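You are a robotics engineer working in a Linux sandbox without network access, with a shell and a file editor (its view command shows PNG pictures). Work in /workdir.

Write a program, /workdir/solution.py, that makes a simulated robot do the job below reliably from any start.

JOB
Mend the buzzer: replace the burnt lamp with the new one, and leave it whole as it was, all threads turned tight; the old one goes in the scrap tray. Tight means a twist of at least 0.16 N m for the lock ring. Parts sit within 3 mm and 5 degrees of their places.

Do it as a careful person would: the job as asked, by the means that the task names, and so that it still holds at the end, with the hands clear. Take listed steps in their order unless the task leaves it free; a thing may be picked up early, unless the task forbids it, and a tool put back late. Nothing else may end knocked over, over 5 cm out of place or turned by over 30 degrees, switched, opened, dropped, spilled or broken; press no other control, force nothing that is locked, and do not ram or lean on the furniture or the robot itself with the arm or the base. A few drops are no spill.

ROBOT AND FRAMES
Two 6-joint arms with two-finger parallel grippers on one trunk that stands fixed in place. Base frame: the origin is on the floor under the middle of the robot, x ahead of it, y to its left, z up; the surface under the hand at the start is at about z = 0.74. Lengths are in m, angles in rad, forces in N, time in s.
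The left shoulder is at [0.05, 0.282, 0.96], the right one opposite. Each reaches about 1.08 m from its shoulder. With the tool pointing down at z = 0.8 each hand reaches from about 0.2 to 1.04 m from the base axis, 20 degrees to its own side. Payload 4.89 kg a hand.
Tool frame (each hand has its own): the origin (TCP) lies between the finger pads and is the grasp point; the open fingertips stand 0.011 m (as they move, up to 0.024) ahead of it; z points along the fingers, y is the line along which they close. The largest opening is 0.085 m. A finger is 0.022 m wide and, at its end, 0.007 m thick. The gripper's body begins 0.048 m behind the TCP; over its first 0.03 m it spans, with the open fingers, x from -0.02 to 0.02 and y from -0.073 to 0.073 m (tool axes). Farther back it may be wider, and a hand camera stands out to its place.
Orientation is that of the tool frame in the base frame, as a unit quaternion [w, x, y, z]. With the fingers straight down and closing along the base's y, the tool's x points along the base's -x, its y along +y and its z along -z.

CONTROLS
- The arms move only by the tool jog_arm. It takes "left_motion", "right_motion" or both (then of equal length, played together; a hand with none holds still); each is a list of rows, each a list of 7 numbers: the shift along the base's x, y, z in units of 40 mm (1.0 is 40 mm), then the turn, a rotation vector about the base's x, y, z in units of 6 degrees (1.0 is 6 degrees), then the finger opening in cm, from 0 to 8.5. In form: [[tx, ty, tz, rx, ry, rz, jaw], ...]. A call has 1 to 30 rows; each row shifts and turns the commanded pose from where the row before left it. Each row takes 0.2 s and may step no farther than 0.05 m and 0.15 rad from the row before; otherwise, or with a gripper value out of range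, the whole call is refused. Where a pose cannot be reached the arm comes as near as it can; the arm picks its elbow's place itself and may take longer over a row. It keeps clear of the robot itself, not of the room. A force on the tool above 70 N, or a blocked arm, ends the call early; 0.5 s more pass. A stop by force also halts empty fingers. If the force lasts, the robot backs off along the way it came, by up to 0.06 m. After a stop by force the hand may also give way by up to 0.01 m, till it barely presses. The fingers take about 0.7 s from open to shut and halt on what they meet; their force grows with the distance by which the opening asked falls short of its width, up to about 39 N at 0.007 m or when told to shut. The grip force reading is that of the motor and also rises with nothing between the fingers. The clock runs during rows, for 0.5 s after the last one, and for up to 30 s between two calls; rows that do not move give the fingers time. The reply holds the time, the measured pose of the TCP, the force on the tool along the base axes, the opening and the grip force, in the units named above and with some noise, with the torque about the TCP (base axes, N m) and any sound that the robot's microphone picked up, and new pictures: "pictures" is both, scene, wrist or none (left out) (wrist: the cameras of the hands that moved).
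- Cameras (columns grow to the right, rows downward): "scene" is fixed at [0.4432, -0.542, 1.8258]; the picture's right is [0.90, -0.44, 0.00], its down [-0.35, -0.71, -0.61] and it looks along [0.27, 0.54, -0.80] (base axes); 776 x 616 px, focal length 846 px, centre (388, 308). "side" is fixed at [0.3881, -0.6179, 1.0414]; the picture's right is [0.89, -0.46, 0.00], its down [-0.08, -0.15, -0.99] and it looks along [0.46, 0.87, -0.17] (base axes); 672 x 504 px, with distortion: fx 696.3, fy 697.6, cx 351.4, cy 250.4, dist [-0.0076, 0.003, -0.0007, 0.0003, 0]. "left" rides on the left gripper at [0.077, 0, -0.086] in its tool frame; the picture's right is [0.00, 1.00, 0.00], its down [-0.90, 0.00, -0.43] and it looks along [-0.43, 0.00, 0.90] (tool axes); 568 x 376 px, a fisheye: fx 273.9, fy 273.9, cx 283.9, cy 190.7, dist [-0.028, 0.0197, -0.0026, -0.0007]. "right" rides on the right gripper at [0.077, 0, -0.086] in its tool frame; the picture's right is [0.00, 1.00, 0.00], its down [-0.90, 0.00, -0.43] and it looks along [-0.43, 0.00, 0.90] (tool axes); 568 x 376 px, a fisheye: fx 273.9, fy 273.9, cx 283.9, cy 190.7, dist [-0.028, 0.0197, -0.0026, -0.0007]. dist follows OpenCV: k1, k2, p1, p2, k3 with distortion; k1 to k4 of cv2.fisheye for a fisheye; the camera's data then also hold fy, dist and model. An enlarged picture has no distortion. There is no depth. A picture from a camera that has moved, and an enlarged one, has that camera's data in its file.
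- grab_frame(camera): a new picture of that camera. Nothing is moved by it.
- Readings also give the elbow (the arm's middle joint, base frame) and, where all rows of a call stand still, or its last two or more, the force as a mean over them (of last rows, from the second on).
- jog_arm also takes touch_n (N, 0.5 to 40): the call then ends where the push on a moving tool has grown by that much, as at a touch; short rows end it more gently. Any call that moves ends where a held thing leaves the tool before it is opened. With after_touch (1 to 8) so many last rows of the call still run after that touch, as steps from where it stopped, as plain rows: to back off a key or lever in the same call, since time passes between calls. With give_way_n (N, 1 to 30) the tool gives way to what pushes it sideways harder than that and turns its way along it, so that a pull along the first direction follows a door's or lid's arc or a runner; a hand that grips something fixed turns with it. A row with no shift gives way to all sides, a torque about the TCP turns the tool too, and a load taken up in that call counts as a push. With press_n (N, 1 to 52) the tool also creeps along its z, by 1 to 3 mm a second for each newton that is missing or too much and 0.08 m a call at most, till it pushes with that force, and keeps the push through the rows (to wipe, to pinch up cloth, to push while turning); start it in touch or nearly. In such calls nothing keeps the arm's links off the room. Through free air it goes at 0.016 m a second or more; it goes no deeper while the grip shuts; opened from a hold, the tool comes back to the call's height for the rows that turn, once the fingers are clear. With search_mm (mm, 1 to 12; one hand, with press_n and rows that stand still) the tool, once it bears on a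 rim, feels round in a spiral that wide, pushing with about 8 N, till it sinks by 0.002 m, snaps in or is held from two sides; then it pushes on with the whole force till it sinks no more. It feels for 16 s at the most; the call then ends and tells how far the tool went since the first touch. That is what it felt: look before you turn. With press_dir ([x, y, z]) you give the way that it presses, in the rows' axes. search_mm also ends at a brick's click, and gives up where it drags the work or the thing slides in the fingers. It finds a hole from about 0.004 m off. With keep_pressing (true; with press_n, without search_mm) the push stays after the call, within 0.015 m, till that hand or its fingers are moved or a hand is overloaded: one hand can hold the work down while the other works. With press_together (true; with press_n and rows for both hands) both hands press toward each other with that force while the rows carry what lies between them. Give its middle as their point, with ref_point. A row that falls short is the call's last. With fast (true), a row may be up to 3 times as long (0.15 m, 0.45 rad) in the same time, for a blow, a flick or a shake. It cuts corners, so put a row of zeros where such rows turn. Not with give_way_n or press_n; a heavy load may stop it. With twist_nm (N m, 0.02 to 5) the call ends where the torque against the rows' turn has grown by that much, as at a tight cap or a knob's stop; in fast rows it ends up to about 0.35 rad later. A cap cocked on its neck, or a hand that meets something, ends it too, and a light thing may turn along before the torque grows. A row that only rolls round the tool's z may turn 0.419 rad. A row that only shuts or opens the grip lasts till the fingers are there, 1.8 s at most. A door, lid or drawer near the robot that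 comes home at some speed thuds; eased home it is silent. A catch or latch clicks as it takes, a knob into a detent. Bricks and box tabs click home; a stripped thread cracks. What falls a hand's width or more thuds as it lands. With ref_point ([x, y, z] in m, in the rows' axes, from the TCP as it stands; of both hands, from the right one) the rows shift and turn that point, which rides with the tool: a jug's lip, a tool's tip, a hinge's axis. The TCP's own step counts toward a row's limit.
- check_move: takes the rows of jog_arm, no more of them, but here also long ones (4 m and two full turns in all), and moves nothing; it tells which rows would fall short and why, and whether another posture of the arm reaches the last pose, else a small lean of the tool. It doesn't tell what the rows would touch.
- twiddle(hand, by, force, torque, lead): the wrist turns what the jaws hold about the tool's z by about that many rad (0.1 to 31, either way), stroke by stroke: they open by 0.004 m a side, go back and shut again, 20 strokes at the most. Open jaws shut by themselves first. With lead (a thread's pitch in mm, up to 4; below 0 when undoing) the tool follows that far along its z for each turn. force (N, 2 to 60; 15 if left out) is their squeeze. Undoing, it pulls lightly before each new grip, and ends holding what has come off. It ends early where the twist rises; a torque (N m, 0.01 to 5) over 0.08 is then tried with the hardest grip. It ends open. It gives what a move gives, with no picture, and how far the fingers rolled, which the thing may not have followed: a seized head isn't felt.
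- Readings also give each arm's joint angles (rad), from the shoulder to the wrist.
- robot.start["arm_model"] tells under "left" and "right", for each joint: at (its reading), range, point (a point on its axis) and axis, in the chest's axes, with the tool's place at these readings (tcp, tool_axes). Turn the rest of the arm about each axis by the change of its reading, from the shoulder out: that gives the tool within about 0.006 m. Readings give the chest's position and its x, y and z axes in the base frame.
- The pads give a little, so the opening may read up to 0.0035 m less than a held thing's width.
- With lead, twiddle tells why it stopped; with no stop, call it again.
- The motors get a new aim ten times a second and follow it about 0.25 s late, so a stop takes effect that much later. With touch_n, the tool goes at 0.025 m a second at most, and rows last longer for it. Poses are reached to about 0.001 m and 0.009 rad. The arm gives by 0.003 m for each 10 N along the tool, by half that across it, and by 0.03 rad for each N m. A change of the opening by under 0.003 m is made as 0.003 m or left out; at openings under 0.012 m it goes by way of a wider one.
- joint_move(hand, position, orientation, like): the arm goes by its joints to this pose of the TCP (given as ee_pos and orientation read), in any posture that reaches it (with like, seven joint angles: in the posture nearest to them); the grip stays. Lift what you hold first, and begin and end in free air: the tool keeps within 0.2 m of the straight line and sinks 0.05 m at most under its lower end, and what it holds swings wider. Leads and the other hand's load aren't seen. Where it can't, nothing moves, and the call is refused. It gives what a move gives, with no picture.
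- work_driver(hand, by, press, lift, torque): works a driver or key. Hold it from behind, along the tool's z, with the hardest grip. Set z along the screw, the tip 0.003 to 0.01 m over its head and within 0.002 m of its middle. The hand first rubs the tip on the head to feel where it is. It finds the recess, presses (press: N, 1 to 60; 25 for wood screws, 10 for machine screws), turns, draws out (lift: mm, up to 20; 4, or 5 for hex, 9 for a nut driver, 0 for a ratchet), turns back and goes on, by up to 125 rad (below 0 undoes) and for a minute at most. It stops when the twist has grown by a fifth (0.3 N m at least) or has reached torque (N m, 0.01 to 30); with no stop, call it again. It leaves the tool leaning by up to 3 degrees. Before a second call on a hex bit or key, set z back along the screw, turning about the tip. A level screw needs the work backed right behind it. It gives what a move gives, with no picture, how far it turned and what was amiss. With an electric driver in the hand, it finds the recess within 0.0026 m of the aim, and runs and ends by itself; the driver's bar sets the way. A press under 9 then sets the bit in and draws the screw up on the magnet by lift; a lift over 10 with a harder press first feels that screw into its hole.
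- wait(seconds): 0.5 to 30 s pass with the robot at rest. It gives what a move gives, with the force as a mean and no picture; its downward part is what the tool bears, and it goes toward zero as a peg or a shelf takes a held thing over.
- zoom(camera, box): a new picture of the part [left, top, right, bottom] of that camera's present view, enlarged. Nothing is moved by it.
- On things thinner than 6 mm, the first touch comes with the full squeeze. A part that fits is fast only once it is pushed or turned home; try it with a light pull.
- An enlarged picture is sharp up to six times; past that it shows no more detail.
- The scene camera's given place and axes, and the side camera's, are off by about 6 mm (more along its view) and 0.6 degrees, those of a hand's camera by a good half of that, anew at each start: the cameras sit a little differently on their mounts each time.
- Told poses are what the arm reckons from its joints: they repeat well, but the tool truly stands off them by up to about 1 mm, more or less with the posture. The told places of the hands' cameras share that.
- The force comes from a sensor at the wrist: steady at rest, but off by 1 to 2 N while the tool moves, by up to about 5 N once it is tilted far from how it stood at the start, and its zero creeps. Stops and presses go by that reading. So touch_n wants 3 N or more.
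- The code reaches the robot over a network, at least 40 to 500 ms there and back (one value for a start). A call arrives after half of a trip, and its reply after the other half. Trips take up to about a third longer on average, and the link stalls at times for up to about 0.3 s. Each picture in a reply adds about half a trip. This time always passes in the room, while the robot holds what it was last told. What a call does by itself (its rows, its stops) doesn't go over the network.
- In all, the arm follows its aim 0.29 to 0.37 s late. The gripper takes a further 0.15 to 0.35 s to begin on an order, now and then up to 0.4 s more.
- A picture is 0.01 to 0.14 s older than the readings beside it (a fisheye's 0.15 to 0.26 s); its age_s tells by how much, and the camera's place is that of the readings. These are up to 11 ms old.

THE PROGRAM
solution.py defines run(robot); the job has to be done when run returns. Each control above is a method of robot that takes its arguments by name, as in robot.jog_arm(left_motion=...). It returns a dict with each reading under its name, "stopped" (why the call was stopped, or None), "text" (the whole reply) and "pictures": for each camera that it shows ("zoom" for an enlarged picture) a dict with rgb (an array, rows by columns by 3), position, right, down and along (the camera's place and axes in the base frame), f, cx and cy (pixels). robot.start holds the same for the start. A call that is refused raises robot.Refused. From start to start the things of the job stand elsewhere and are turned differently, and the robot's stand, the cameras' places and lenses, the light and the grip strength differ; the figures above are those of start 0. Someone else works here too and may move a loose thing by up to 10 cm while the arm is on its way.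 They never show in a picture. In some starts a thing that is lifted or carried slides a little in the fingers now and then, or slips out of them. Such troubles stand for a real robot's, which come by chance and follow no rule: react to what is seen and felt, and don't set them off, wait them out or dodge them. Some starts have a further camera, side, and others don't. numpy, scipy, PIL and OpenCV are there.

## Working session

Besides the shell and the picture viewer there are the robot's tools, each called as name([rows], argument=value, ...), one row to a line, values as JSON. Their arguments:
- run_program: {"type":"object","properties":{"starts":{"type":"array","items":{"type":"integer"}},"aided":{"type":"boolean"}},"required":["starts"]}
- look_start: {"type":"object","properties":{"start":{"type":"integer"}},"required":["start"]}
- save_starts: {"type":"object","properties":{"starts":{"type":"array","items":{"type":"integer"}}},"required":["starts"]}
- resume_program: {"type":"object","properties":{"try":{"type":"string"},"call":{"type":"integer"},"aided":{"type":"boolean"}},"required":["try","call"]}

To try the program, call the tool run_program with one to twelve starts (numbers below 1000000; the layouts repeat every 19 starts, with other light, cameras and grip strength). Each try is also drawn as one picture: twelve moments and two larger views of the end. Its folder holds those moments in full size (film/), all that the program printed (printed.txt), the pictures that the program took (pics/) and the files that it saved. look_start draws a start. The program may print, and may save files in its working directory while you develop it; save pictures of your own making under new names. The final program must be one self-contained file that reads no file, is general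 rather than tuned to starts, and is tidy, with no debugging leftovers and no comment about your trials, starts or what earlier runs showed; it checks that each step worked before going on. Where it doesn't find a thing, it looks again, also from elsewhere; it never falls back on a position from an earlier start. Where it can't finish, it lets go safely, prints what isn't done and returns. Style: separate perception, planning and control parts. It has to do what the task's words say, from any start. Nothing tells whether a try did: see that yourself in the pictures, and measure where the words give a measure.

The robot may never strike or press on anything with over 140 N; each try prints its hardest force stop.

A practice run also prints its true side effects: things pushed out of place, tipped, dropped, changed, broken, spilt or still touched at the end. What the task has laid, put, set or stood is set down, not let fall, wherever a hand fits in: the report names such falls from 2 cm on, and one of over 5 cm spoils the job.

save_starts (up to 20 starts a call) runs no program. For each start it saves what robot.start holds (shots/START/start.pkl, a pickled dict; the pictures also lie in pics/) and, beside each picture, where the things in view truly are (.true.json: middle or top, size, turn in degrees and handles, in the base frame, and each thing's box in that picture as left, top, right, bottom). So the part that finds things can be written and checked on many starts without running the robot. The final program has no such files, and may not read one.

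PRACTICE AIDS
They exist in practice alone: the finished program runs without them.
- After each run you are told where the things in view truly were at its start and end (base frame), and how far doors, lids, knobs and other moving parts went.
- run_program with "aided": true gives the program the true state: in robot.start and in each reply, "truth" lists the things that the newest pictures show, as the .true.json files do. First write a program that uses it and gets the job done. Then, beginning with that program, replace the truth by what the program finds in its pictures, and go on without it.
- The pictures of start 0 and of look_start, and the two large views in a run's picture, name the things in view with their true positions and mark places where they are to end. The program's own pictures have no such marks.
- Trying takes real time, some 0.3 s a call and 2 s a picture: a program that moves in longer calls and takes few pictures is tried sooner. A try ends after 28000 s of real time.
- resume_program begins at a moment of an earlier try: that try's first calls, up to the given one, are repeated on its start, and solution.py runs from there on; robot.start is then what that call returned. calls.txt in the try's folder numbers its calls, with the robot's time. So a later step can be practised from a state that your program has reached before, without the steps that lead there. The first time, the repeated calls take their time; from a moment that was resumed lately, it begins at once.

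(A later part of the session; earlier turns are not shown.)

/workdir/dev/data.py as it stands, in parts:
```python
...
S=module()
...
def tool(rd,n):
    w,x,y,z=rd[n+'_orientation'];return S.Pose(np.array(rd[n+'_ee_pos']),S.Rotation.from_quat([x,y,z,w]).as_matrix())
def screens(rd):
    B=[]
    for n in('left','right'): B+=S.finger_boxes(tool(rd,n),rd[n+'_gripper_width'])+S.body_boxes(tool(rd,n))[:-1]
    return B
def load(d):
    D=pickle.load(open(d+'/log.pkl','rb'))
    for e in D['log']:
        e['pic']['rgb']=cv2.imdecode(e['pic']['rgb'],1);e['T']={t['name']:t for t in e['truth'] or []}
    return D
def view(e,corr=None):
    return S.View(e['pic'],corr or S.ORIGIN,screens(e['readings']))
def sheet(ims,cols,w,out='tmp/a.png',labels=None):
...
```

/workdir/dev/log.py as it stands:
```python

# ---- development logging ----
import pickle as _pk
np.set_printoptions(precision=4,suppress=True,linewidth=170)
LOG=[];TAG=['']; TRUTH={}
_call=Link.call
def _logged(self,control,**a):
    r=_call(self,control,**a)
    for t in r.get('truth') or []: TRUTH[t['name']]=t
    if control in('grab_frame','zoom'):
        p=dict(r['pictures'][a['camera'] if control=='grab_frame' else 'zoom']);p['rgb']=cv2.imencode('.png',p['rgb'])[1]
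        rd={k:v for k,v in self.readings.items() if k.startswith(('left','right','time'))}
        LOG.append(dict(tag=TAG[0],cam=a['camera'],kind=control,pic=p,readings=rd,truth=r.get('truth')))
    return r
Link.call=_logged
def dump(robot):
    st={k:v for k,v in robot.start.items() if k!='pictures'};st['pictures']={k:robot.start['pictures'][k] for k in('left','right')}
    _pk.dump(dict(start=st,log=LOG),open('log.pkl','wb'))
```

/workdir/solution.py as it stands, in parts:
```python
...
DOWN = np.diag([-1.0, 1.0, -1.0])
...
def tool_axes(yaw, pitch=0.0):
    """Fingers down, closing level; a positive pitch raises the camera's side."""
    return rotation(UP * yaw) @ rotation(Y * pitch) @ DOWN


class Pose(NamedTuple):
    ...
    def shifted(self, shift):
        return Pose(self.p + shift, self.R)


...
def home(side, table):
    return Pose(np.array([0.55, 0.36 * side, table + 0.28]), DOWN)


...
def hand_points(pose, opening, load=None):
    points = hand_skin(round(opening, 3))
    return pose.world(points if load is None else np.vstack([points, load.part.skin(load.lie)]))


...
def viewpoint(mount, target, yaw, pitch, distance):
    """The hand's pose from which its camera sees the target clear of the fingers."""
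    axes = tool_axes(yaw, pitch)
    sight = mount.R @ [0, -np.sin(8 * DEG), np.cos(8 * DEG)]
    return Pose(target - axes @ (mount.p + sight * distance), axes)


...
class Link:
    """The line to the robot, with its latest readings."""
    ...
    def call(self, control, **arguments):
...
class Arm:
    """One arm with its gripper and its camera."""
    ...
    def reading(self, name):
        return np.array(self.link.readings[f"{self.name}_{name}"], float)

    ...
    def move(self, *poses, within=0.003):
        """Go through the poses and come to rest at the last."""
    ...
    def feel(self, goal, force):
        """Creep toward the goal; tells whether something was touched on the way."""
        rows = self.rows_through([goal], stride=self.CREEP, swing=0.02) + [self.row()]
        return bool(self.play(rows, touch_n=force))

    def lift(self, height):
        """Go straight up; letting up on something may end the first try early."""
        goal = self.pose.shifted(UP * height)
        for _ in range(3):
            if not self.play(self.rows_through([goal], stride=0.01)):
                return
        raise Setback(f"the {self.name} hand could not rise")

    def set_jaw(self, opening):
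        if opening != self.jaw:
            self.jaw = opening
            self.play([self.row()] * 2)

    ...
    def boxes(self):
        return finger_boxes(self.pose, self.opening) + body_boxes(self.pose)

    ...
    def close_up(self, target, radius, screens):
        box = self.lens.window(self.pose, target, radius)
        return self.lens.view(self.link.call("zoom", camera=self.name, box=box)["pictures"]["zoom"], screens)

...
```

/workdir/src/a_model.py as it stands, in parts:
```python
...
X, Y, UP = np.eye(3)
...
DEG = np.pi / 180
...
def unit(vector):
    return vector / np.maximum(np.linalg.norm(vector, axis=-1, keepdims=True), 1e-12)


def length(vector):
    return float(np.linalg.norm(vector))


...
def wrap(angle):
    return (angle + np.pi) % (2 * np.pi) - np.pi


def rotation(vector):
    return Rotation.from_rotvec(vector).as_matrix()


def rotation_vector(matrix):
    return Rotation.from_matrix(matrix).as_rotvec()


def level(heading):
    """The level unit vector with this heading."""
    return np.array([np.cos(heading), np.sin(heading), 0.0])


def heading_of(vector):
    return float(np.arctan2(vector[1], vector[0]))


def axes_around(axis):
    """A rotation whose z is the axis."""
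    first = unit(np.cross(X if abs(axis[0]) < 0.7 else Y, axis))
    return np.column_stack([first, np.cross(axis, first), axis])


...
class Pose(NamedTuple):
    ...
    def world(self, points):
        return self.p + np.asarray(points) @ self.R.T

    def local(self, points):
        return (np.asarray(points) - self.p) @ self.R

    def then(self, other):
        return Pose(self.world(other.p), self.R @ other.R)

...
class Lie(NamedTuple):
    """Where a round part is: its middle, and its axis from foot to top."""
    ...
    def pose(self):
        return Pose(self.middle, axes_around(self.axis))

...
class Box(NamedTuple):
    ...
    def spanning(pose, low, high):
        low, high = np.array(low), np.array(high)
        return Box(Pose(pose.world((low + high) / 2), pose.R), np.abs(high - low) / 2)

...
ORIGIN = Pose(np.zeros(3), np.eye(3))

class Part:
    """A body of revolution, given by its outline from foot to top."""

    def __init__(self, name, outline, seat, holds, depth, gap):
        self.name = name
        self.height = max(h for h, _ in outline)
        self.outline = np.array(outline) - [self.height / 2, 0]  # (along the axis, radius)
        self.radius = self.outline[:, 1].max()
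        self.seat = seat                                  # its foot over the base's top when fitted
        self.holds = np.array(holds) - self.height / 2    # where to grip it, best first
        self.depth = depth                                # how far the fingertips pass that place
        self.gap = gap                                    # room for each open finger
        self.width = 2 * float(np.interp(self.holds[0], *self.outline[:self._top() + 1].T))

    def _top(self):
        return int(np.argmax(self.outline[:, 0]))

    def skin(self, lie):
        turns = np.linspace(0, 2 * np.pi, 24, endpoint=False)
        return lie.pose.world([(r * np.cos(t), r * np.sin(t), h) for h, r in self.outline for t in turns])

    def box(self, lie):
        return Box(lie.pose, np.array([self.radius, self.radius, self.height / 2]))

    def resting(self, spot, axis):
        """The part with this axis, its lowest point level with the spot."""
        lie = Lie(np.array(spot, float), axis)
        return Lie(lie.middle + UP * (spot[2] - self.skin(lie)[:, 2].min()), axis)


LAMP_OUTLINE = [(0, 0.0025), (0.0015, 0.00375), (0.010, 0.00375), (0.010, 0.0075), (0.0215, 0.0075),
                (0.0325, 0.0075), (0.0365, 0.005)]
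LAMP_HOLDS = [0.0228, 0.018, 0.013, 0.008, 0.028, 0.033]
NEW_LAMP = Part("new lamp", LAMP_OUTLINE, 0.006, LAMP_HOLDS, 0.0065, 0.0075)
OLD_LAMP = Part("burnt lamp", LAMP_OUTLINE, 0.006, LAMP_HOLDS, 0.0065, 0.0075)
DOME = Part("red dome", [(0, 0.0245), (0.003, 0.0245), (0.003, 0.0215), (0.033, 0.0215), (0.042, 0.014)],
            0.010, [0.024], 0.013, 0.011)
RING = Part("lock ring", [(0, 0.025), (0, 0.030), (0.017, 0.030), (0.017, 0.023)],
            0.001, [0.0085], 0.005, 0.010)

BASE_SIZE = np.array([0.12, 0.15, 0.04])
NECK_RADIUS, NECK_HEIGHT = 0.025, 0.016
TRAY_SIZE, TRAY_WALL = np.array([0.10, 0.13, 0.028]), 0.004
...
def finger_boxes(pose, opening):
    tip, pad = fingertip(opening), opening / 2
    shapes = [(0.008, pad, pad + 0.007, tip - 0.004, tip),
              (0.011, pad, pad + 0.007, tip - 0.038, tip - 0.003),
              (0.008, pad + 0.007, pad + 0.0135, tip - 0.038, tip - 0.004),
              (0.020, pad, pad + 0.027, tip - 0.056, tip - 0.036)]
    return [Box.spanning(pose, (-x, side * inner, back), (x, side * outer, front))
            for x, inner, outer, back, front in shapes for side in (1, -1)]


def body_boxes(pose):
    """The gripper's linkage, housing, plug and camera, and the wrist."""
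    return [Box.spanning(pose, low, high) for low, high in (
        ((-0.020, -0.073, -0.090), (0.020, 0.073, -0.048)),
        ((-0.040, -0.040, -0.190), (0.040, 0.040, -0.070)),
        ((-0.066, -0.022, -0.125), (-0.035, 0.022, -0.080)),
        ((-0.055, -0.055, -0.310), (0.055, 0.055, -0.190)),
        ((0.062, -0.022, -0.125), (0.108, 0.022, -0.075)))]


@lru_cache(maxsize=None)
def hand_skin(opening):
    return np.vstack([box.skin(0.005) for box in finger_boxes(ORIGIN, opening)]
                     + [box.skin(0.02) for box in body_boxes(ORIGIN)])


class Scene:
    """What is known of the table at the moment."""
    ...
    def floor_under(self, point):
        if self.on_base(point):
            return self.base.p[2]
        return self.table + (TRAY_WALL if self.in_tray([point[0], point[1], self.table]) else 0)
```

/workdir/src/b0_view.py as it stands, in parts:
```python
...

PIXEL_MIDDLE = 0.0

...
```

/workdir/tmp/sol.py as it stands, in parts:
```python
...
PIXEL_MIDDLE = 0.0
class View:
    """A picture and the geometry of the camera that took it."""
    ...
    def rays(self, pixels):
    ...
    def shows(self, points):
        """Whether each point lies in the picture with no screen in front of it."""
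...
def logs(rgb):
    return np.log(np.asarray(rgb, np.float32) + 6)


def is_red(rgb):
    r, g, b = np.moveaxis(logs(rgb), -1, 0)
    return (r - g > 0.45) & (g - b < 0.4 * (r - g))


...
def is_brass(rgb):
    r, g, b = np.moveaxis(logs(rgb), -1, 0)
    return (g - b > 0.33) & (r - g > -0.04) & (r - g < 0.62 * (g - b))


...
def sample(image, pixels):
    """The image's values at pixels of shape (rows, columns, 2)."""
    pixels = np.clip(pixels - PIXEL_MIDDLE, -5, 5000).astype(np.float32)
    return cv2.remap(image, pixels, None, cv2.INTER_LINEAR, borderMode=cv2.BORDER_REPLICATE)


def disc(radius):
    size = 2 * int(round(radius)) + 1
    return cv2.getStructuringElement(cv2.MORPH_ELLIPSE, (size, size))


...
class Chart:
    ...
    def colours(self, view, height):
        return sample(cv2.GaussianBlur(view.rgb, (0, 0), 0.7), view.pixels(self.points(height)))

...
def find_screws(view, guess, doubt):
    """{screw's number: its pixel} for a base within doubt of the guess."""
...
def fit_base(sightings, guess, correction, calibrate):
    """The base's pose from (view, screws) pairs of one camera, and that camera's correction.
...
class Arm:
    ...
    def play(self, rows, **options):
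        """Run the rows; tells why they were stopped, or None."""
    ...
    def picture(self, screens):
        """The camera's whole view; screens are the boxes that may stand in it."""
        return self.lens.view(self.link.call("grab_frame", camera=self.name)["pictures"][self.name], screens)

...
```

```bash
cd /workdir && python3 - <<'E'
p='/workdir/src/a_model.py';s=open(p).read()
a=s.index("class Part:");b=s.index("BASE_SIZE =")
s=s[:a]+'''class Part:
    """A body of revolution. Its measures are given in mm from its foot.

    section: (height, radius, whether that rim shows as a line) round half its cross-section
    marks:   (height, radius, colour) of places with a telling colour
    seat:    height of its foot over the base's top when it is fitted
    holds:   heights at which to grip it, the best first, and its width there
    depth:   how far the fingertips go past that place
    gap:     room between it and each open finger
    """

    def __init__(self, name, section, marks, seat, holds, width, depth, gap):
        self.name = name
        self.height = max(h for h, _, _ in section) / 1000
        self.section = np.array(section, float)[:, :2] / 1000 - [self.height / 2, 0]
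        self.sharp = [bool(sharp) for _, _, sharp in section]
        self.marks = [(h / 1000 - self.height / 2, r / 1000, colour) for h, r, colour in marks]
        self.radius = self.section[:, 1].max()
        self.holds = np.array(holds) / 1000 - self.height / 2
        self.seat, self.width, self.depth, self.gap = np.array([seat, width, depth, gap]) / 1000

    def skin(self, lie):
        turns = np.linspace(0, 2 * np.pi, 24, endpoint=False)
        return lie.pose.world([(r * np.cos(t), r * np.sin(t), h) for h, r in self.section for t in turns])

    def box(self, lie):
        return Box(lie.pose, np.array([self.radius, self.radius, self.height / 2]))

    def resting(self, spot, axis):
        """The part with this axis, its lowest point level with the spot."""
        lie = Lie(np.array(spot, float), axis)
        return Lie(lie.middle + UP * (spot[2] - self.skin(lie)[:, 2].min()), axis)


def lamp(name, head):
    section = [(0, 0, 0), (0, 2.5, 0), (1.3, 3.75, 0), (10, 3.75, 1), (10, 7.5, 1), (21.5, 7.5, 1),
               (31.5, 7.5, 0), (36.5, 4.8, 0), (36.5, 0, 0)]
    marks = [(2.5, 3.75, "brass"), (5, 3.75, "brass"), (24, 7.5, head), (29, 7.5, head)]
    return Part(name, section, marks, seat=8, holds=[22.8, 18, 13, 8, 28, 33], width=15, depth=6.5, gap=7.5)


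NEW_LAMP, OLD_LAMP = lamp("new lamp", "white"), lamp("burnt lamp", "black")
DOME = Part("red dome",
            [(0, 18.5, 1), (0, 24.5, 1), (3, 24.5, 1), (3, 21.5, 1), (30, 21.5, 0), (38, 17, 0), (42, 9, 0),
             (42, 0, 0), (39, 0, 0), (30, 18.5, 0)],
            [(8, 21.5, "red"), (18, 21.5, "red"), (28, 21.5, "red"), (40, 13, "red"), (0, 21.5, "red")],
            seat=12, holds=[24], width=43, depth=13, gap=11)
RING = Part("lock ring", [(0, 25, 1), (0, 30, 1), (17, 30, 1), (17, 23, 1), (12, 23, 1), (12, 25, 0)], [],
            seat=3, holds=[8.5], width=60, depth=5, gap=10)

'''+s[b:]
s=s.replace("BASE_SIZE = np.array([0.12, 0.15, 0.04])","BASE_SIZE = np.array([0.12, 0.15, 0.038])").replace("NECK_RADIUS, NECK_HEIGHT = 0.025, 0.016","NECK_RADIUS, NECK_HEIGHT = 0.025, 0.018")
open(p,'w').write(s)
E
cat > src/b3_parts.py <<'E'


# ---- round parts --------------------------------------------------------------

GRAIN = 0.0002          # cell of a part's cross-section picture
SWEEP_STEP = 0.002


@lru_cache(maxsize=None)
def solid(part):
    """A picture of half the part's cross-section, a little shrunk: [height, radius]."""
    corners = np.round((part.section + [part.height / 2, 0])[:, ::-1] / GRAIN).astype(np.int32) + [0, 2]
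    mask = np.zeros(corners.max(axis=0)[::-1] + 3, np.uint8)
    return cv2.erode(cv2.fillPoly(mask, [corners], 1), disc(2)) > 0


def hides_itself(part, points, eye):
    """Whether the part stands between the eye and its own points, all in its frame."""
    steps = np.arange(0.001, np.hypot(part.height, 2 * part.radius), 0.001)
    along = points[:, None] + unit(eye - points)[:, None] * steps[:, None]
    mask = solid(part)
    rows = np.clip(np.round((along[..., 2] + part.height / 2) / GRAIN).astype(int) + 2, 0, mask.shape[0] - 1)
    columns = np.minimum(np.round(np.hypot(along[..., 0], along[..., 1]) / GRAIN).astype(int), mask.shape[1] - 1)
    return mask[rows, columns].any(axis=1)


def around(heights, radii, turns):
    return np.column_stack(np.broadcast_arrays(radii * np.cos(turns), radii * np.sin(turns), heights))


def contour(part, lie, eye, spacing):
    """Points along the lines that the eye sees of the part, and those lines' directions."""
    frame = lie.pose
    eye = frame.local(eye)
    out, bearing = np.hypot(eye[0], eye[1]), heading_of(eye)
    ends = np.roll(part.section, -1, axis=0)
    normals = unit(ends - part.section) * [1, -1]  # outward, as (radial, axial)
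    points, directions = [], []
    for k, ((h, r), (end_h, end_r)) in enumerate(zip(part.section, ends)):
        if r > 0:
            turns = np.linspace(-np.pi, np.pi, int(2 * np.pi * r / spacing), endpoint=False)
            before, after = (radial * (out * np.cos(turns) - r) + axial * (eye[2] - h) > 0
                             for radial, axial in (normals[k - 1], normals[k]))
            turns = turns[(before | after) if part.sharp[k] else (before != after)] + bearing
            points.append(around(h, r, turns))
            directions.append(around(0, 1, turns + np.pi / 2))
        radial, axial = normals[k]
        lean = radial * r - axial * (eye[2] - h)
        if r + end_r > 0 and abs(lean) < abs(radial) * out:
            count = max(1, round(np.hypot(end_h - h, end_r - r) / spacing))
            shares = (np.arange(count) + 0.5) / count
            for turn in bearing + np.arccos(lean / (radial * out)) * np.array([1, -1]):
                points.append(around(h + shares * (end_h - h), r + shares * (end_r - r), turn))
                directions.append(around(np.full(count, end_h - h), end_r - r, turn))
    points, directions = np.vstack(points), unit(np.vstack(directions))
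    seen = ~hides_itself(part, points, eye)
    return frame.world(points[seen]), directions[seen] @ frame.R.T


def marks_seen(part, lie, eye):
    """{colour: points of the part that the eye should see in that colour}."""
    frame, found = lie.pose, {}
    eye = frame.local(eye)
    for h, r, colour in part.marks:
        points = around(h, r, heading_of(eye) + np.array([-0.8, -0.4, 0, 0.4, 0.8]))
        found.setdefault(colour, []).extend(frame.world(points[~hides_itself(part, points, eye)]))
    return {colour: np.array(points) for colour, points in found.items() if points}


class Edges:
    """The edges and telling colours of one view near a place."""

    TURNS = 8
    FAINT, CLEAR = 0.012, 0.035     # change of log brightness per pixel

    def __init__(self, view, near):
        self.view = view
        self.scale = view.focal[0] / length(near - view.pose.p)  # pixels per metre
        self.image = cv2.GaussianBlur(np.log(view.rgb.astype(np.float32) + 25), (0, 0), 1.3)
        right, down = (cv2.Sobel(self.image, -1, k, 1 - k, scale=1 / 8) for k in (1, 0))
        slopes = np.array([np.linalg.norm(right * np.cos(turn) + down * np.sin(turn), axis=2)
                           for turn in np.arange(self.TURNS) * np.pi / self.TURNS])
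        across = self.strength(slopes - 1.5 * np.roll(slopes, self.TURNS // 2, axis=0))
        spread = 0.0008 * self.scale
        self.nearby = np.array([cv2.GaussianBlur(cv2.dilate(layer, disc(spread)), (0, 0), spread / 1.5)
                                for layer in across.astype(np.float32)])
        rgb = cv2.GaussianBlur(view.rgb, (0, 0), 1.5)
        dark, plain = rgb.max(axis=2) < 80, np.ptp(logs(rgb), axis=2) < 0.4
        self.colours = {"red": is_red(rgb), "brass": is_brass(rgb), "white": plain & ~dark, "black": dark}

    def strength(self, slopes):
        return np.clip((slopes - self.FAINT) / (self.CLEAR - self.FAINT), 0, 1)

    def lines(self, part, lie, spacing):
        """The part's contour in plain view: (points, their pixels, the normals there)."""
        points, directions = contour(part, lie, self.view.pose.p, spacing)
        seen = self.view.shows(points)
        points, directions = points[seen], directions[seen]
        pixels = self.view.pixels(points)
        return points, pixels, unit(self.view.pixels(points + 0.0005 * directions) - pixels) @ [[0, 1], [-1, 0]]

    def _cells(self, points):
        pixels = np.clip(np.round(self.view.pixels(points) - PIXEL_MIDDLE), 0, self.view.size - 1).astype(int)
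        return pixels[..., 1], pixels[..., 0]

    def colour_hits(self, part, lie, shifts):
        """For each telling colour, (hits at each shift, places tried)."""
        hits = {}
        for colour, points in marks_seen(part, lie, self.view.pose.p).items():
            points = points[self.view.shows(points)]
            hits[colour] = self.colours[colour][self._cells(points + shifts[:, None])].sum(axis=1), len(points)
        return hits

    def edge_hits(self, part, lie, shifts):
        """(edges near the contour at each shift, places tried)."""
        points, _, normals = self.lines(part, lie, part.radius / 5)
        turns = np.round(np.arctan2(normals[:, 1], normals[:, 0]) * self.TURNS / np.pi).astype(int) % self.TURNS
        return self.nearby[(turns, *self._cells(points + shifts[:, None]))].sum(axis=1), len(points)

    def nearest(self, pixels, normals, reach):
        """The likeliest edge along each normal: (its offset in pixels, how clear it is)."""
        reach = max(2.5, reach * self.scale)
        steps = np.arange(-int(reach) - 2, int(reach) + 3)
        along = normals @ [[0, 1], [-1, 0]]
        strips = np.mean([sample(self.image, (pixels + aside * along)[:, None] + normals[:, None] * steps[:, None])
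                          for aside in (-2, 0, 2)], axis=0)
        slopes = np.linalg.norm(strips[:, 2:] - strips[:, :-2], axis=2) / 2
        left, middle, right = slopes[:, :-2], slopes[:, 1:-1], slopes[:, 2:]
        offsets = steps[2:-2] + 0.5 * (right - left) / np.maximum(2 * middle - left - right, 1e-6)
        peaks = np.where((middle >= left) & (middle > right), middle, 0)
        best = np.arange(len(pixels)), np.argmax(np.sqrt(peaks) * np.exp(-(steps[2:-2] / reach) ** 2), axis=1)
        return np.clip(offsets[best], -reach, reach), self.strength(peaks[best])


def colour_share(part, lie, sights, shifts):
    """At each shift, how much of the part's least present colour is where it should be."""
    totals = {}
    for sight in sights:
        for colour, (hits, tried) in sight.colour_hits(part, lie, shifts).items():
            totals[colour] = totals.get(colour, 0) + np.append(hits, tried)
    shares = [total[:-1] / total[-1] for total in totals.values() if total[-1] > 2]
    return np.min(shares, axis=0) if shares else np.full(len(shifts), 0.5 if part.marks else 1.0)


def sweep(part, lie, sights, shifts):
    """The best of the shifted lies, and its rough score."""
    hits, tried = zip(*(sight.edge_hits(part, lie, shifts) for sight in sights))
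    scores = sum(hits) / (sum(tried) + 10) * (0.3 + np.minimum(colour_share(part, lie, sights, shifts), 0.7))
    return scores.max(), Lie(lie.middle + shifts[scores.argmax()], lie.axis)


def refine(part, lie, sights, normal, play):
    """Draw the lie onto the edges. It leaves the plane across the normal only by about play."""
    frame = axes_around(normal)
    stiffness = 1 / np.array([0.01, 0.01, play, play / 0.02, play / 0.02, 0.5])
    gone = np.zeros(6)
    for reach in (0.002, 0.002, 0.0015, 0.0015, 0.001, 0.001, 0.0007, 0.0007, 0.0005, 0.0005):
        rows, wanted = [np.diag(stiffness)], [-stiffness * gone]
        for sight in sights:
            points, pixels, normals = sight.lines(part, lie, part.radius / 12)
            if len(points):
                offsets, clear = sight.nearest(pixels, normals, reach)
                motions = [*frame.T, *(np.cross(axis, points - lie.middle) for axis in frame.T)]
                slopes = np.column_stack([np.sum((sight.view.pixels(points + 1e-5 * motion) - pixels) * normals, axis=1)
                                          for motion in motions]) / 1e-5
                noise = reach * sight.scale
                weights = np.sqrt(clear / (1 + (2.5 * offsets / noise) ** 2)) / noise
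                rows.append(slopes * weights[:, None])
                wanted.append(offsets * weights)
        step = np.linalg.lstsq(np.vstack(rows), np.concatenate(wanted), rcond=None)[0]
        gone += step
        lie = Lie(lie.middle + frame @ step[:3], rotation(frame @ step[3:]) @ lie.axis)
    return lie


def agreement(part, lie, sights):
    """How well the pictures bear out the lie, from 0 to 1."""
    hits, tried = 0.0, 20
    for sight in sights:
        _, pixels, normals = sight.lines(part, lie, part.radius / 12)
        if len(pixels):
            offsets, clear = sight.nearest(pixels, normals, 0.0006)
            hits += np.sum(clear * np.exp(-(offsets / (0.0004 * sight.scale)) ** 2))
            tried += len(pixels)
    return hits / tried * min(1.0, 0.2 + 2 * colour_share(part, lie, sights, np.zeros((1, 3)))[0])


def match(part, sights, trials, normal, play):
    """The lie that fits best among (lie, shifts) trials, as (agreement, lie)."""
    rough = sorted((sweep(part, lie, sights, shifts) for lie, shifts in trials), key=lambda found: -found[0])
    fine = [refine(part, lie, sights, normal, play) for _, lie in rough[:5]]
    return max(((agreement(part, lie, sights), lie) for lie in fine), key=lambda found: found[0])


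def plane_shifts(normal, reach):
    ticks = np.arange(-round(reach / SWEEP_STEP), round(reach / SWEEP_STEP) + 1) * SWEEP_STEP
    return np.array([(a, b, 0) for a in ticks for b in ticks if np.hypot(a, b) <= reach]) @ axes_around(normal).T


def axes_tilted(tilts):
    for tilt in np.array(tilts) * DEG:
        for heading in np.linspace(0, 2 * np.pi, max(1, round(30 * np.sin(tilt))), endpoint=False):
            yield UP * np.cos(tilt) + level(heading) * np.sin(tilt)


def match_resting(part, views, spot, reach, scene):
    """The part, in any of the ways it can rest, within reach of the spot."""
    floor = np.array([*spot[:2], scene.floor_under(spot)])
    sights = [Edges(view, floor) for view in views]
    shifts = plane_shifts(UP, reach)
    shifts[:, 2] = [scene.floor_under(floor + shift) - floor[2] for shift in shifts]
    trials = [(part.resting(floor, axis), shifts) for axis in axes_tilted([0, 96 if part is DOME else 90, 180])]
    return match(part, sights, trials, UP, 0.002)


def match_near(part, views, lie, reach):
    """The part where it is believed to be, give or take a small slide and turn."""
    sights = [Edges(view, lie.middle) for view in views]
    turns = np.array([0, -12, 12, -24, 24] if lie.tilt > 20 * DEG else [0]) * DEG
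    shifts = plane_shifts(UP, reach)
    return match(part, sights, [(Lie(lie.middle, rotation(UP * turn) @ lie.axis), shifts) for turn in turns], UP, 0.0005)


def match_held(part, views, lie, tool):
    """The part between the fingers, where it may have slid or swung."""
    sights = [Edges(view, lie.middle) for view in views]
    closing, pinch = tool.R[:, 1], lie.middle + lie.axis * part.holds[0]
    swings = [rotation(closing * swing) for swing in np.arange(-48, 49, 8) * DEG]
    shifts = plane_shifts(closing, 0.012)
    trials = [(Lie(pinch + swing @ (lie.middle - pinch), swing @ lie.axis), shifts) for swing in swings]
    return match(part, sights, trials, closing, 0.0005)
E
cat >> dev/data.py <<'E'
def calib(D,cam):
    es=[e for e in D['log'] if e['tag']=='calib' and e['cam']==cam]
    b=[e['T']['buzzer base']['centre'] for e in es if 'buzzer base' in e['T']][0]
    g=S.Pose(np.array([b[0],b[1],0.778]),np.eye(3))
    vs=[view(e) for e in es]
    for v in vs:v.screens.append(S.DOME.box(S.Lie(g.p+[0,0,0.033],S.UP)))
    return S.fit_base([(v,S.find_screws(v,g,0.03)) for v in vs],g,S.ORIGIN,True)
def overlay(v,part,lie,pad=None,col=(255,0,255),sp=None):
    im=v.rgb.copy();P,_=S.contour(part,lie,v.pose.p,sp or part.radius/12);P=P[v.shows(P)];px=v.pixels(P)
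    k=1
    if pad and len(px):
        c=v.pixels(lie.middle);h=int(pad*v.focal[0]/S.length(lie.middle-v.pose.p));k=600/(2*h)
        M=np.array([[k,0,300-k*c[0]],[0,k,300-k*c[1]]]);im=cv2.warpAffine(im,M,(600,600),flags=cv2.INTER_CUBIC);px=(px-S.PIXEL_MIDDLE)*k+M[:,2]
    for u in px: cv2.circle(im,tuple(int(round(x*16)) for x in u),20,col,-1,cv2.LINE_AA,4)
    return im
E
cat > dev/t_lamp.py <<'E'
import sys,time;sys.path.insert(0,'dev')
from data import *
np.set_printoptions(precision=1)
ims=[]
for d in sorted(glob.glob(sys.argv[1])):
    D=load(d);base,corr,_=calib(D,'right')
    es=[e for e in D['log'] if e['tag']=='lamp'];T=es[0]['T']['new lamp'];vs=[view(e,corr) for e in es]
    sc=S.Scene(base.p[2]-0.0385);sc.base=base;sc.tray=S.Pose(np.array([0,0,0.]),np.eye(3))
    t0=time.time();q,lie=S.match_resting(S.NEW_LAMP,vs,np.array(T['centre'])+[0.012,-0.009,0],0.03,sc);t1=time.time()
    q2,_=S.match_resting(S.OLD_LAMP,vs,np.array(T['centre']),0.03,sc)
    print(d[-3:],round(q,2),round(q2,2),(lie.middle-T['centre'])*1000,round(np.degrees(S.wrap(S.heading_of(-lie.axis)-np.radians(T['yaw']))),1),round(np.degrees(lie.tilt),1),round(t1-t0,1),vs[0].picture['cx'],vs[0].size)
    ims+=[overlay(v,S.NEW_LAMP,lie,0.025) for v in vs]
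sheet(ims[::2][:4]+ims[1::2][4:8],4,500)
E
python3 dev/t_lamp.py 'runs/017_*'
```

```text
101 0.53 0.11 [-0.5 -0.4  1.8] -1.0 93.5 1.3 282.7 [568 568]
102 0.4 0.08 [ 0.5 -0.5  0.8] -2.1 93.1 1.2 276.3 [568 568]
103 0.55 0.11 [-0.5  0.7  2.8] -0.1 90.4 1.2 285.6 [568 568]
104 0.44 0.19 [-0.3 -0.1  0.6] -90.5 91.8 1.2 278.0 [568 568]
105 0.54 0.21 [0.4 0.4 0.8] 89.4 93.4 1.1 282.0 [568 568]
106 0.54 0.11 [-0.6  0.6  2.4] -0.5 92.2 1.3 292.1 [568 568]
107 0.44 0.12 [-0.7 -0.9  1.9] 3.3 93.2 1.2 284.2 [568 568]
108 0.72 0.19 [-1.   0.4 -0.3] 1.3 92.1 1.3 284.9 [568 568]
109 0.63 0.13 [-0.2  0.   3.7] -0.0 90.8 1.2 281.3 [568 568]
110 0.6 0.12 [-0.4  0.6  2. ] 0.4 90.7 1.2 284.9 [568 568]
111 0.55 0.11 [-0.2  1.1  3.4] -0.5 90.4 1.2 287.4 [568 568]
112 0.51 0.1 [-0.4  0.4  2.3] 0.7 92.4 1.2 281.7 [568 568]
```

View /workdir/tmp/a.png

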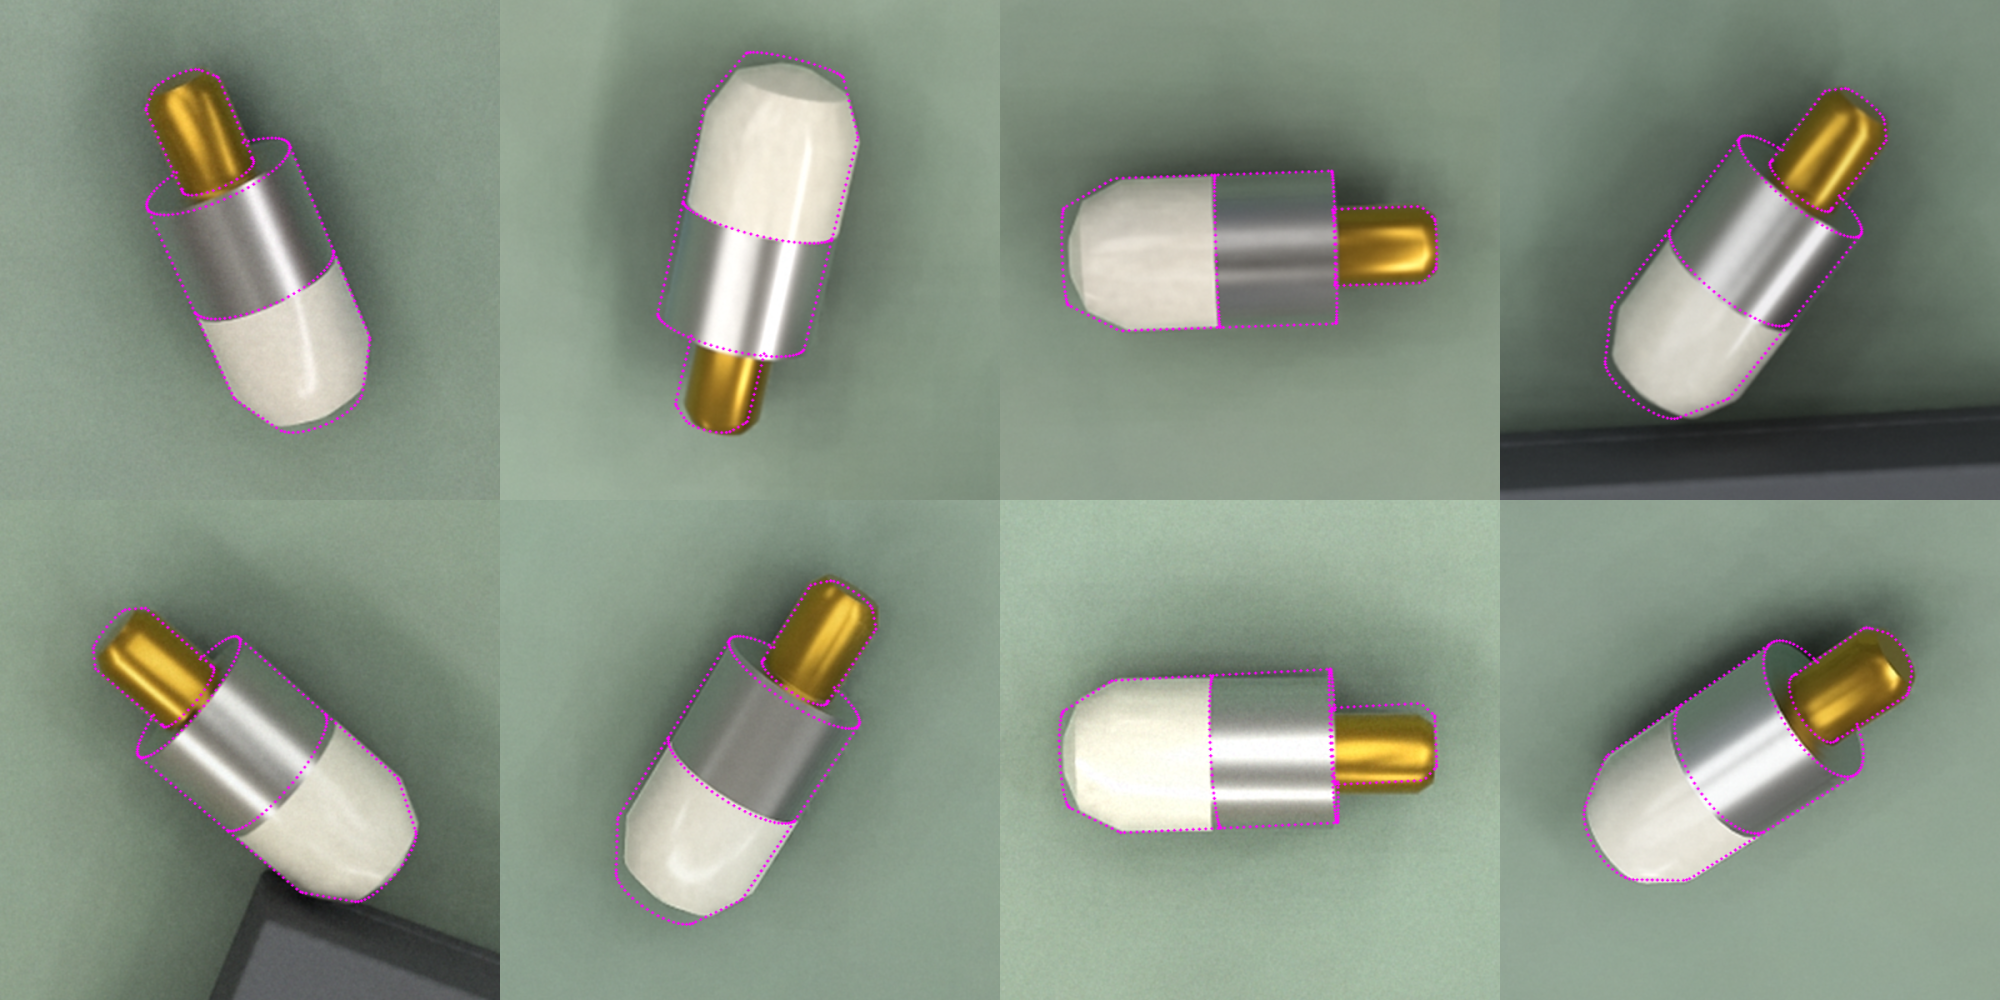

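```bash
cd /workdir && python3 - <<'E'
import sys,json;sys.path.insert(0,'dev')
from data import *
def V(f):
    p=json.load(open(f+'.json'));p['rgb']=np.array(Image.open(f+'.png').convert('RGB'))
    for k in('position','right','down','along','dist'):
        if k in p:p[k]=np.array(p[k])
    return S.View(p)
for a,b in (('125_right','126_zoom'),('140_left','141_zoom'),('154_left','155_zoom')):
    F=V('runs/010_start0/pics/'+a);Z=V('runs/010_start0/pics/'+b)
    g=np.stack(np.meshgrid(np.arange(Z.size[0]),np.arange(Z.size[1])),-1).astype(float)
    pts=Z.pose.p+Z.rays(g)*0.2
    im=S.sample(F.rgb.mean(2).astype(np.float32),F.pixels(pts))
    k=Z.focal[0]/F.focal[0]
    z=cv2.GaussianBlur(Z.rgb.mean(2).astype(np.float32),(0,0),k*0.8)
    M=np.eye(2,3,dtype=np.float32);cc,M=cv2.findTransformECC(z,im,M,cv2.MOTION_TRANSLATION)
    print(a,k,cc,M[:,2]/k,Z.centre,F.pose.p-Z.pose.p)
E
cat runs/010_start0/pics/126_zoom.json
```

```text
125_right 5.232201533406353 0.9899933961056763 [-0.8144 -0.4109] [276.  -52.3] [0.0001 0.     0.    ]
140_left 7.04417670682731 0.9876987934905743 [-0.8096 -0.9609] [ 275.1 -787.1] [0. 0. 0.]
154_left 7.055494706097116 0.9820541846317455 [-0.6573 -0.4978] [ 274.1 -785.6] [0. 0. 0.]
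{"position": [0.5815, -0.2336, 0.9287], "right": [-1.0, 0.004, -0.0021], "down": [0.0044, 0.9437, -0.3306], "along": [0.0007, -0.3306, -0.9437], "f": 1433.1, "cx": 276.0, "cy": -52.3, "age_s": 0.218}
```

```bash
cd /workdir && sed -i 's/^PIXEL_MIDDLE = 0.0/PIXEL_MIDDLE = 0.5      # pixel coordinates count from the corner of the first pixel/' src/b0_view.py && cat > dev/touch.py <<'E'
def run(robot):
    link=Link(robot);L=Arm(link,'left');R=Arm(link,'right');a=R
    scr=lambda:L.boxes()[:-2]+R.boxes()[:-2]
    def touch(tag,x,y,z,jaw,pitch=0):
        a.set_jaw(jaw);ax=tool_axes(0 if pitch==0 else np.pi/2,pitch*DEG)
        low=hand_points(Pose(np.zeros(3),ax),jaw)[:,2].min()
        p=Pose(np.array([x,y,z-low]),ax)
        a.move(a.pose.shifted(UP*max(0,0.88-a.pose.p[2])),Pose(np.array([x,y,0.88]),ax),p.shifted(UP*0.007));f0=a.reading('force')[2]
        t=a.feel(p.shifted(-UP*0.008),3);z1=a.pose.p[2];f1=a.reading('force')[2]-f0
        link.call('wait',seconds=0.5)
        print(tag,jaw,pitch,t,'tcp',z1,'F',round(f1,1),'later',a.pose.p[2],round(a.reading('force')[2]-f0,1),'surface by model',round(z1+low,4),'w',a.opening)
        a.lift(0.02)
    try:
        L.move(home(1,0.74))
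        TAG[0]='calib';c=np.array([0.785,0,0.778])
        for yaw,pitch,d in ((0,0,0.26),(-75,0,0.21),(75,0,0.21),(130,0,0.24),(75,-30,0.22),(-10,-25,0.24)):
            a.move(viewpoint(a.lens.mount,c,yaw*DEG,pitch*DEG,d));a.close_up(c,0.1,scr());
        TAG[0]='side'
        for yaw,pitch in((0,-45),(60,-60),(0,0)):
            a.move(Pose(np.array([0.65,-0.1,0.92]),DOWN),viewpoint(a.lens.mount,c+UP*0.03,yaw*DEG,pitch*DEG,0.22));a.close_up(c+UP*0.028,0.04,scr());a.picture(scr())
        a.move(Pose(np.array([0.65,-0.1,0.9]),DOWN))
        for jaw in(0,0.015,0.03,0.043,0.06,0.075,0.085): touch('table',0.6,-0.1,0.74,jaw)
        for jaw in(0.015,0.06):
            for p in(-45,-20,45): touch('table',0.6,-0.1,0.74,jaw,p)
        touch('base',0.785,-0.058,0.778,0);touch('dome',0.785,0,0.832,0);touch('holder',0.765,-0.2,0.756,0)
    finally: dump(robot)
E
cat > dev/build.sh <<'E'
#!/bin/sh
cd /workdir; cat src/*.py "$@" > solution.py; python3 -c "import solution" && wc -l solution.py
E
chmod +x dev/build.sh; dev/build.sh dev/log.py dev/touch.py
```

```text
1249 solution.py
```

run_program(starts=[0], aided=true)

```text
start 0: the program ran to its end; ended at 190 s after 97 calls; force stops 0; side effects: none; picture: runs/018_start0/film.png
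truly, at the start (base frame, m): red dome middle [0.785, 0.0, 0.811], turned -90.0 degrees; new lamp middle [0.849, -0.123, 0.747], turned -22.0 degrees; lock ring middle [0.785, 0.0, 0.79], turned -90.0 degrees; buzz scrap top [0.75, 0.25, 0.744], turned -101.0 degrees; scrap tray middle [0.75, 0.25, 0.754], turned -101.0 degrees; lamp holder middle [0.765, -0.2, 0.748], turned -90.0 degrees; buzzer base middle [0.785, 0.0, 0.768], turned -90.0 degrees
truly, at the end (base frame, m): red dome middle [0.785, 0.0, 0.811], turned -90.0 degrees; new lamp middle [0.849, -0.123, 0.747], turned -22.0 degrees; lock ring middle [0.785, 0.0, 0.79], turned -90.0 degrees; buzz scrap top [0.75, 0.25, 0.744], turned -101.0 degrees; lamp holder middle [0.765, -0.2, 0.748], turned -90.0 degrees; buzzer base middle [0.785, 0.0, 0.768], turned -90.0 degrees; scrap tray middle [0.75, 0.25, 0.754], turned -101.0 degrees; leaflet middle [1.064, 0.084, 0.873], turned -82.0 degrees
table 0 0 True tcp 0.7639 F 0.1 later 0.764 -0.1 surface by model 0.7399 w 0.0
table 0.015 0 True tcp 0.7643 F 0.2 later 0.7643 -0.3 surface by model 0.7403 w 0.0148
table 0.03 0 True tcp 0.7637 F 0.9 later 0.7638 0.4 surface by model 0.7397 w 0.03
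table 0.043 0 True tcp 0.7621 F 0.2 later 0.7622 -0.1 surface by model 0.7394 w 0.0428
table 0.06 0 True tcp 0.7592 F 0.7 later 0.7592 0.2 surface by model 0.7399 w 0.06
table 0.075 0 True tcp 0.755 F 0.9 later 0.7551 0.5 surface by model 0.7401 w 0.0752
table 0.085 0 True tcp 0.7512 F 0.9 later 0.7512 0.6 surface by model 0.7402 w 0.0851
table 0.015 -45 True tcp 0.7649 F 0.4 later 0.7649 0.2 surface by model 0.7416 w 0.0156
table 0.015 -20 True tcp 0.7667 F 1.2 later 0.7667 0.4 surface by model 0.7414 w 0.0156
table 0.015 45 True tcp 0.7651 F 0.8 later 0.7651 0.2 surface by model 0.7425 w 0.0156
table 0.06 -45 True tcp 0.7611 F 0.7 later 0.7611 0.2 surface by model 0.7378 w 0.0604
table 0.06 -20 True tcp 0.7618 F 1.3 later 0.7618 0.3 surface by model 0.7409 w 0.06
table 0.06 45 True tcp 0.7613 F 0.7 later 0.7614 0.0 surface by model 0.742 w 0.0604
base 0 0 True tcp 0.8022 F 0.6 later 0.8022 -0.1 surface by model 0.7782 w 0.0
dome 0 0 True tcp 0.8561 F 0.9 later 0.8561 0.5 surface by model 0.8321 w 0.0
holder 0 0 True tcp 0.78 F 0.5 later 0.78 -0.1 surface by model 0.756 w 0.0
```

```bash
cd /workdir
python3 - <<'E'
p='/workdir/src/a_model.py';s=open(p).read()
s=s.replace("""    shapes = [(0.008, pad, pad + 0.007, tip - 0.004, tip),
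              (0.011, pad, pad + 0.007, tip - 0.038, tip - 0.003),
""","""    shapes = [(0.011, pad, pad + 0.007, tip - 0.038, tip),
""")
a=s.index("def body_boxes");b=s.index("@lru_cache(maxsize=None)\ndef hand_skin")
s=s[:a]+'''def body_boxes(pose):
    """The gripper's linkage, housing and plug, and the wrist."""
    return [Box.spanning(pose, low, high) for low, high in (
        ((-0.020, -0.073, -0.090), (0.020, 0.073, -0.048)),
        ((-0.040, -0.040, -0.190), (0.040, 0.040, -0.070)),
        ((-0.066, -0.022, -0.125), (-0.035, 0.022, -0.080)),
        ((-0.055, -0.055, -0.310), (0.055, 0.055, -0.190)))]


def camera_box(pose):
    lens = pose.then(Pose(np.array([0.077, 0, -0.086]), rotation(Y * -25.5 * DEG)))
    return Box.spanning(lens, (-0.023, -0.023, -0.035), (0.023, 0.023, 0.003))


'''+s[b:]
s=s.replace("for box in body_boxes(ORIGIN)])","for box in body_boxes(ORIGIN) + [camera_box(ORIGIN)]])")
s=s.replace("(31.5, 7.5, 0), (36.5, 4.8, 0), (36.5, 0, 0)]","(31, 7.5, 0), (35, 5.4, 0), (36.3, 1.5, 0), (36.3, 0, 0)]").replace("holds=[22.8,","holds=[24,")
open(p,'w').write(s)
p='/workdir/dev/data.py';s=open(p).read()
s=s.replace("S.body_boxes(tool(rd,n))[:-1]","S.body_boxes(tool(rd,n))")
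open(p,'w').write(s)
E
python3 - <<'E'
import sys;sys.path.insert(0,'dev')
from data import *
D=load('runs/018_start0');base,corr,w=calib(D,'right');print(base.p,corr.p,np.degrees(S.rotation_vector(corr.R)),w)
es=[e for e in D['log'] if e['tag']=='side' and e['kind']=='zoom']
ims=[]
for part,z in((S.DOME,0.811),(S.RING,0.7895)):
    lie=S.Lie(np.array([*base.p[:2],z+base.p[2]-0.7785]),S.UP)
    ims+=[overlay(view(e,corr),part,lie,0.036,col=(0,255,255)) for e in es]
sheet(ims,3,620)
E
```

```text
[ 0.7849 -0.0002  0.7789] [ 0.0031 -0.0013  0.0058] [ 0.2155 -0.1376  0.0576] 0.929223196719704
```

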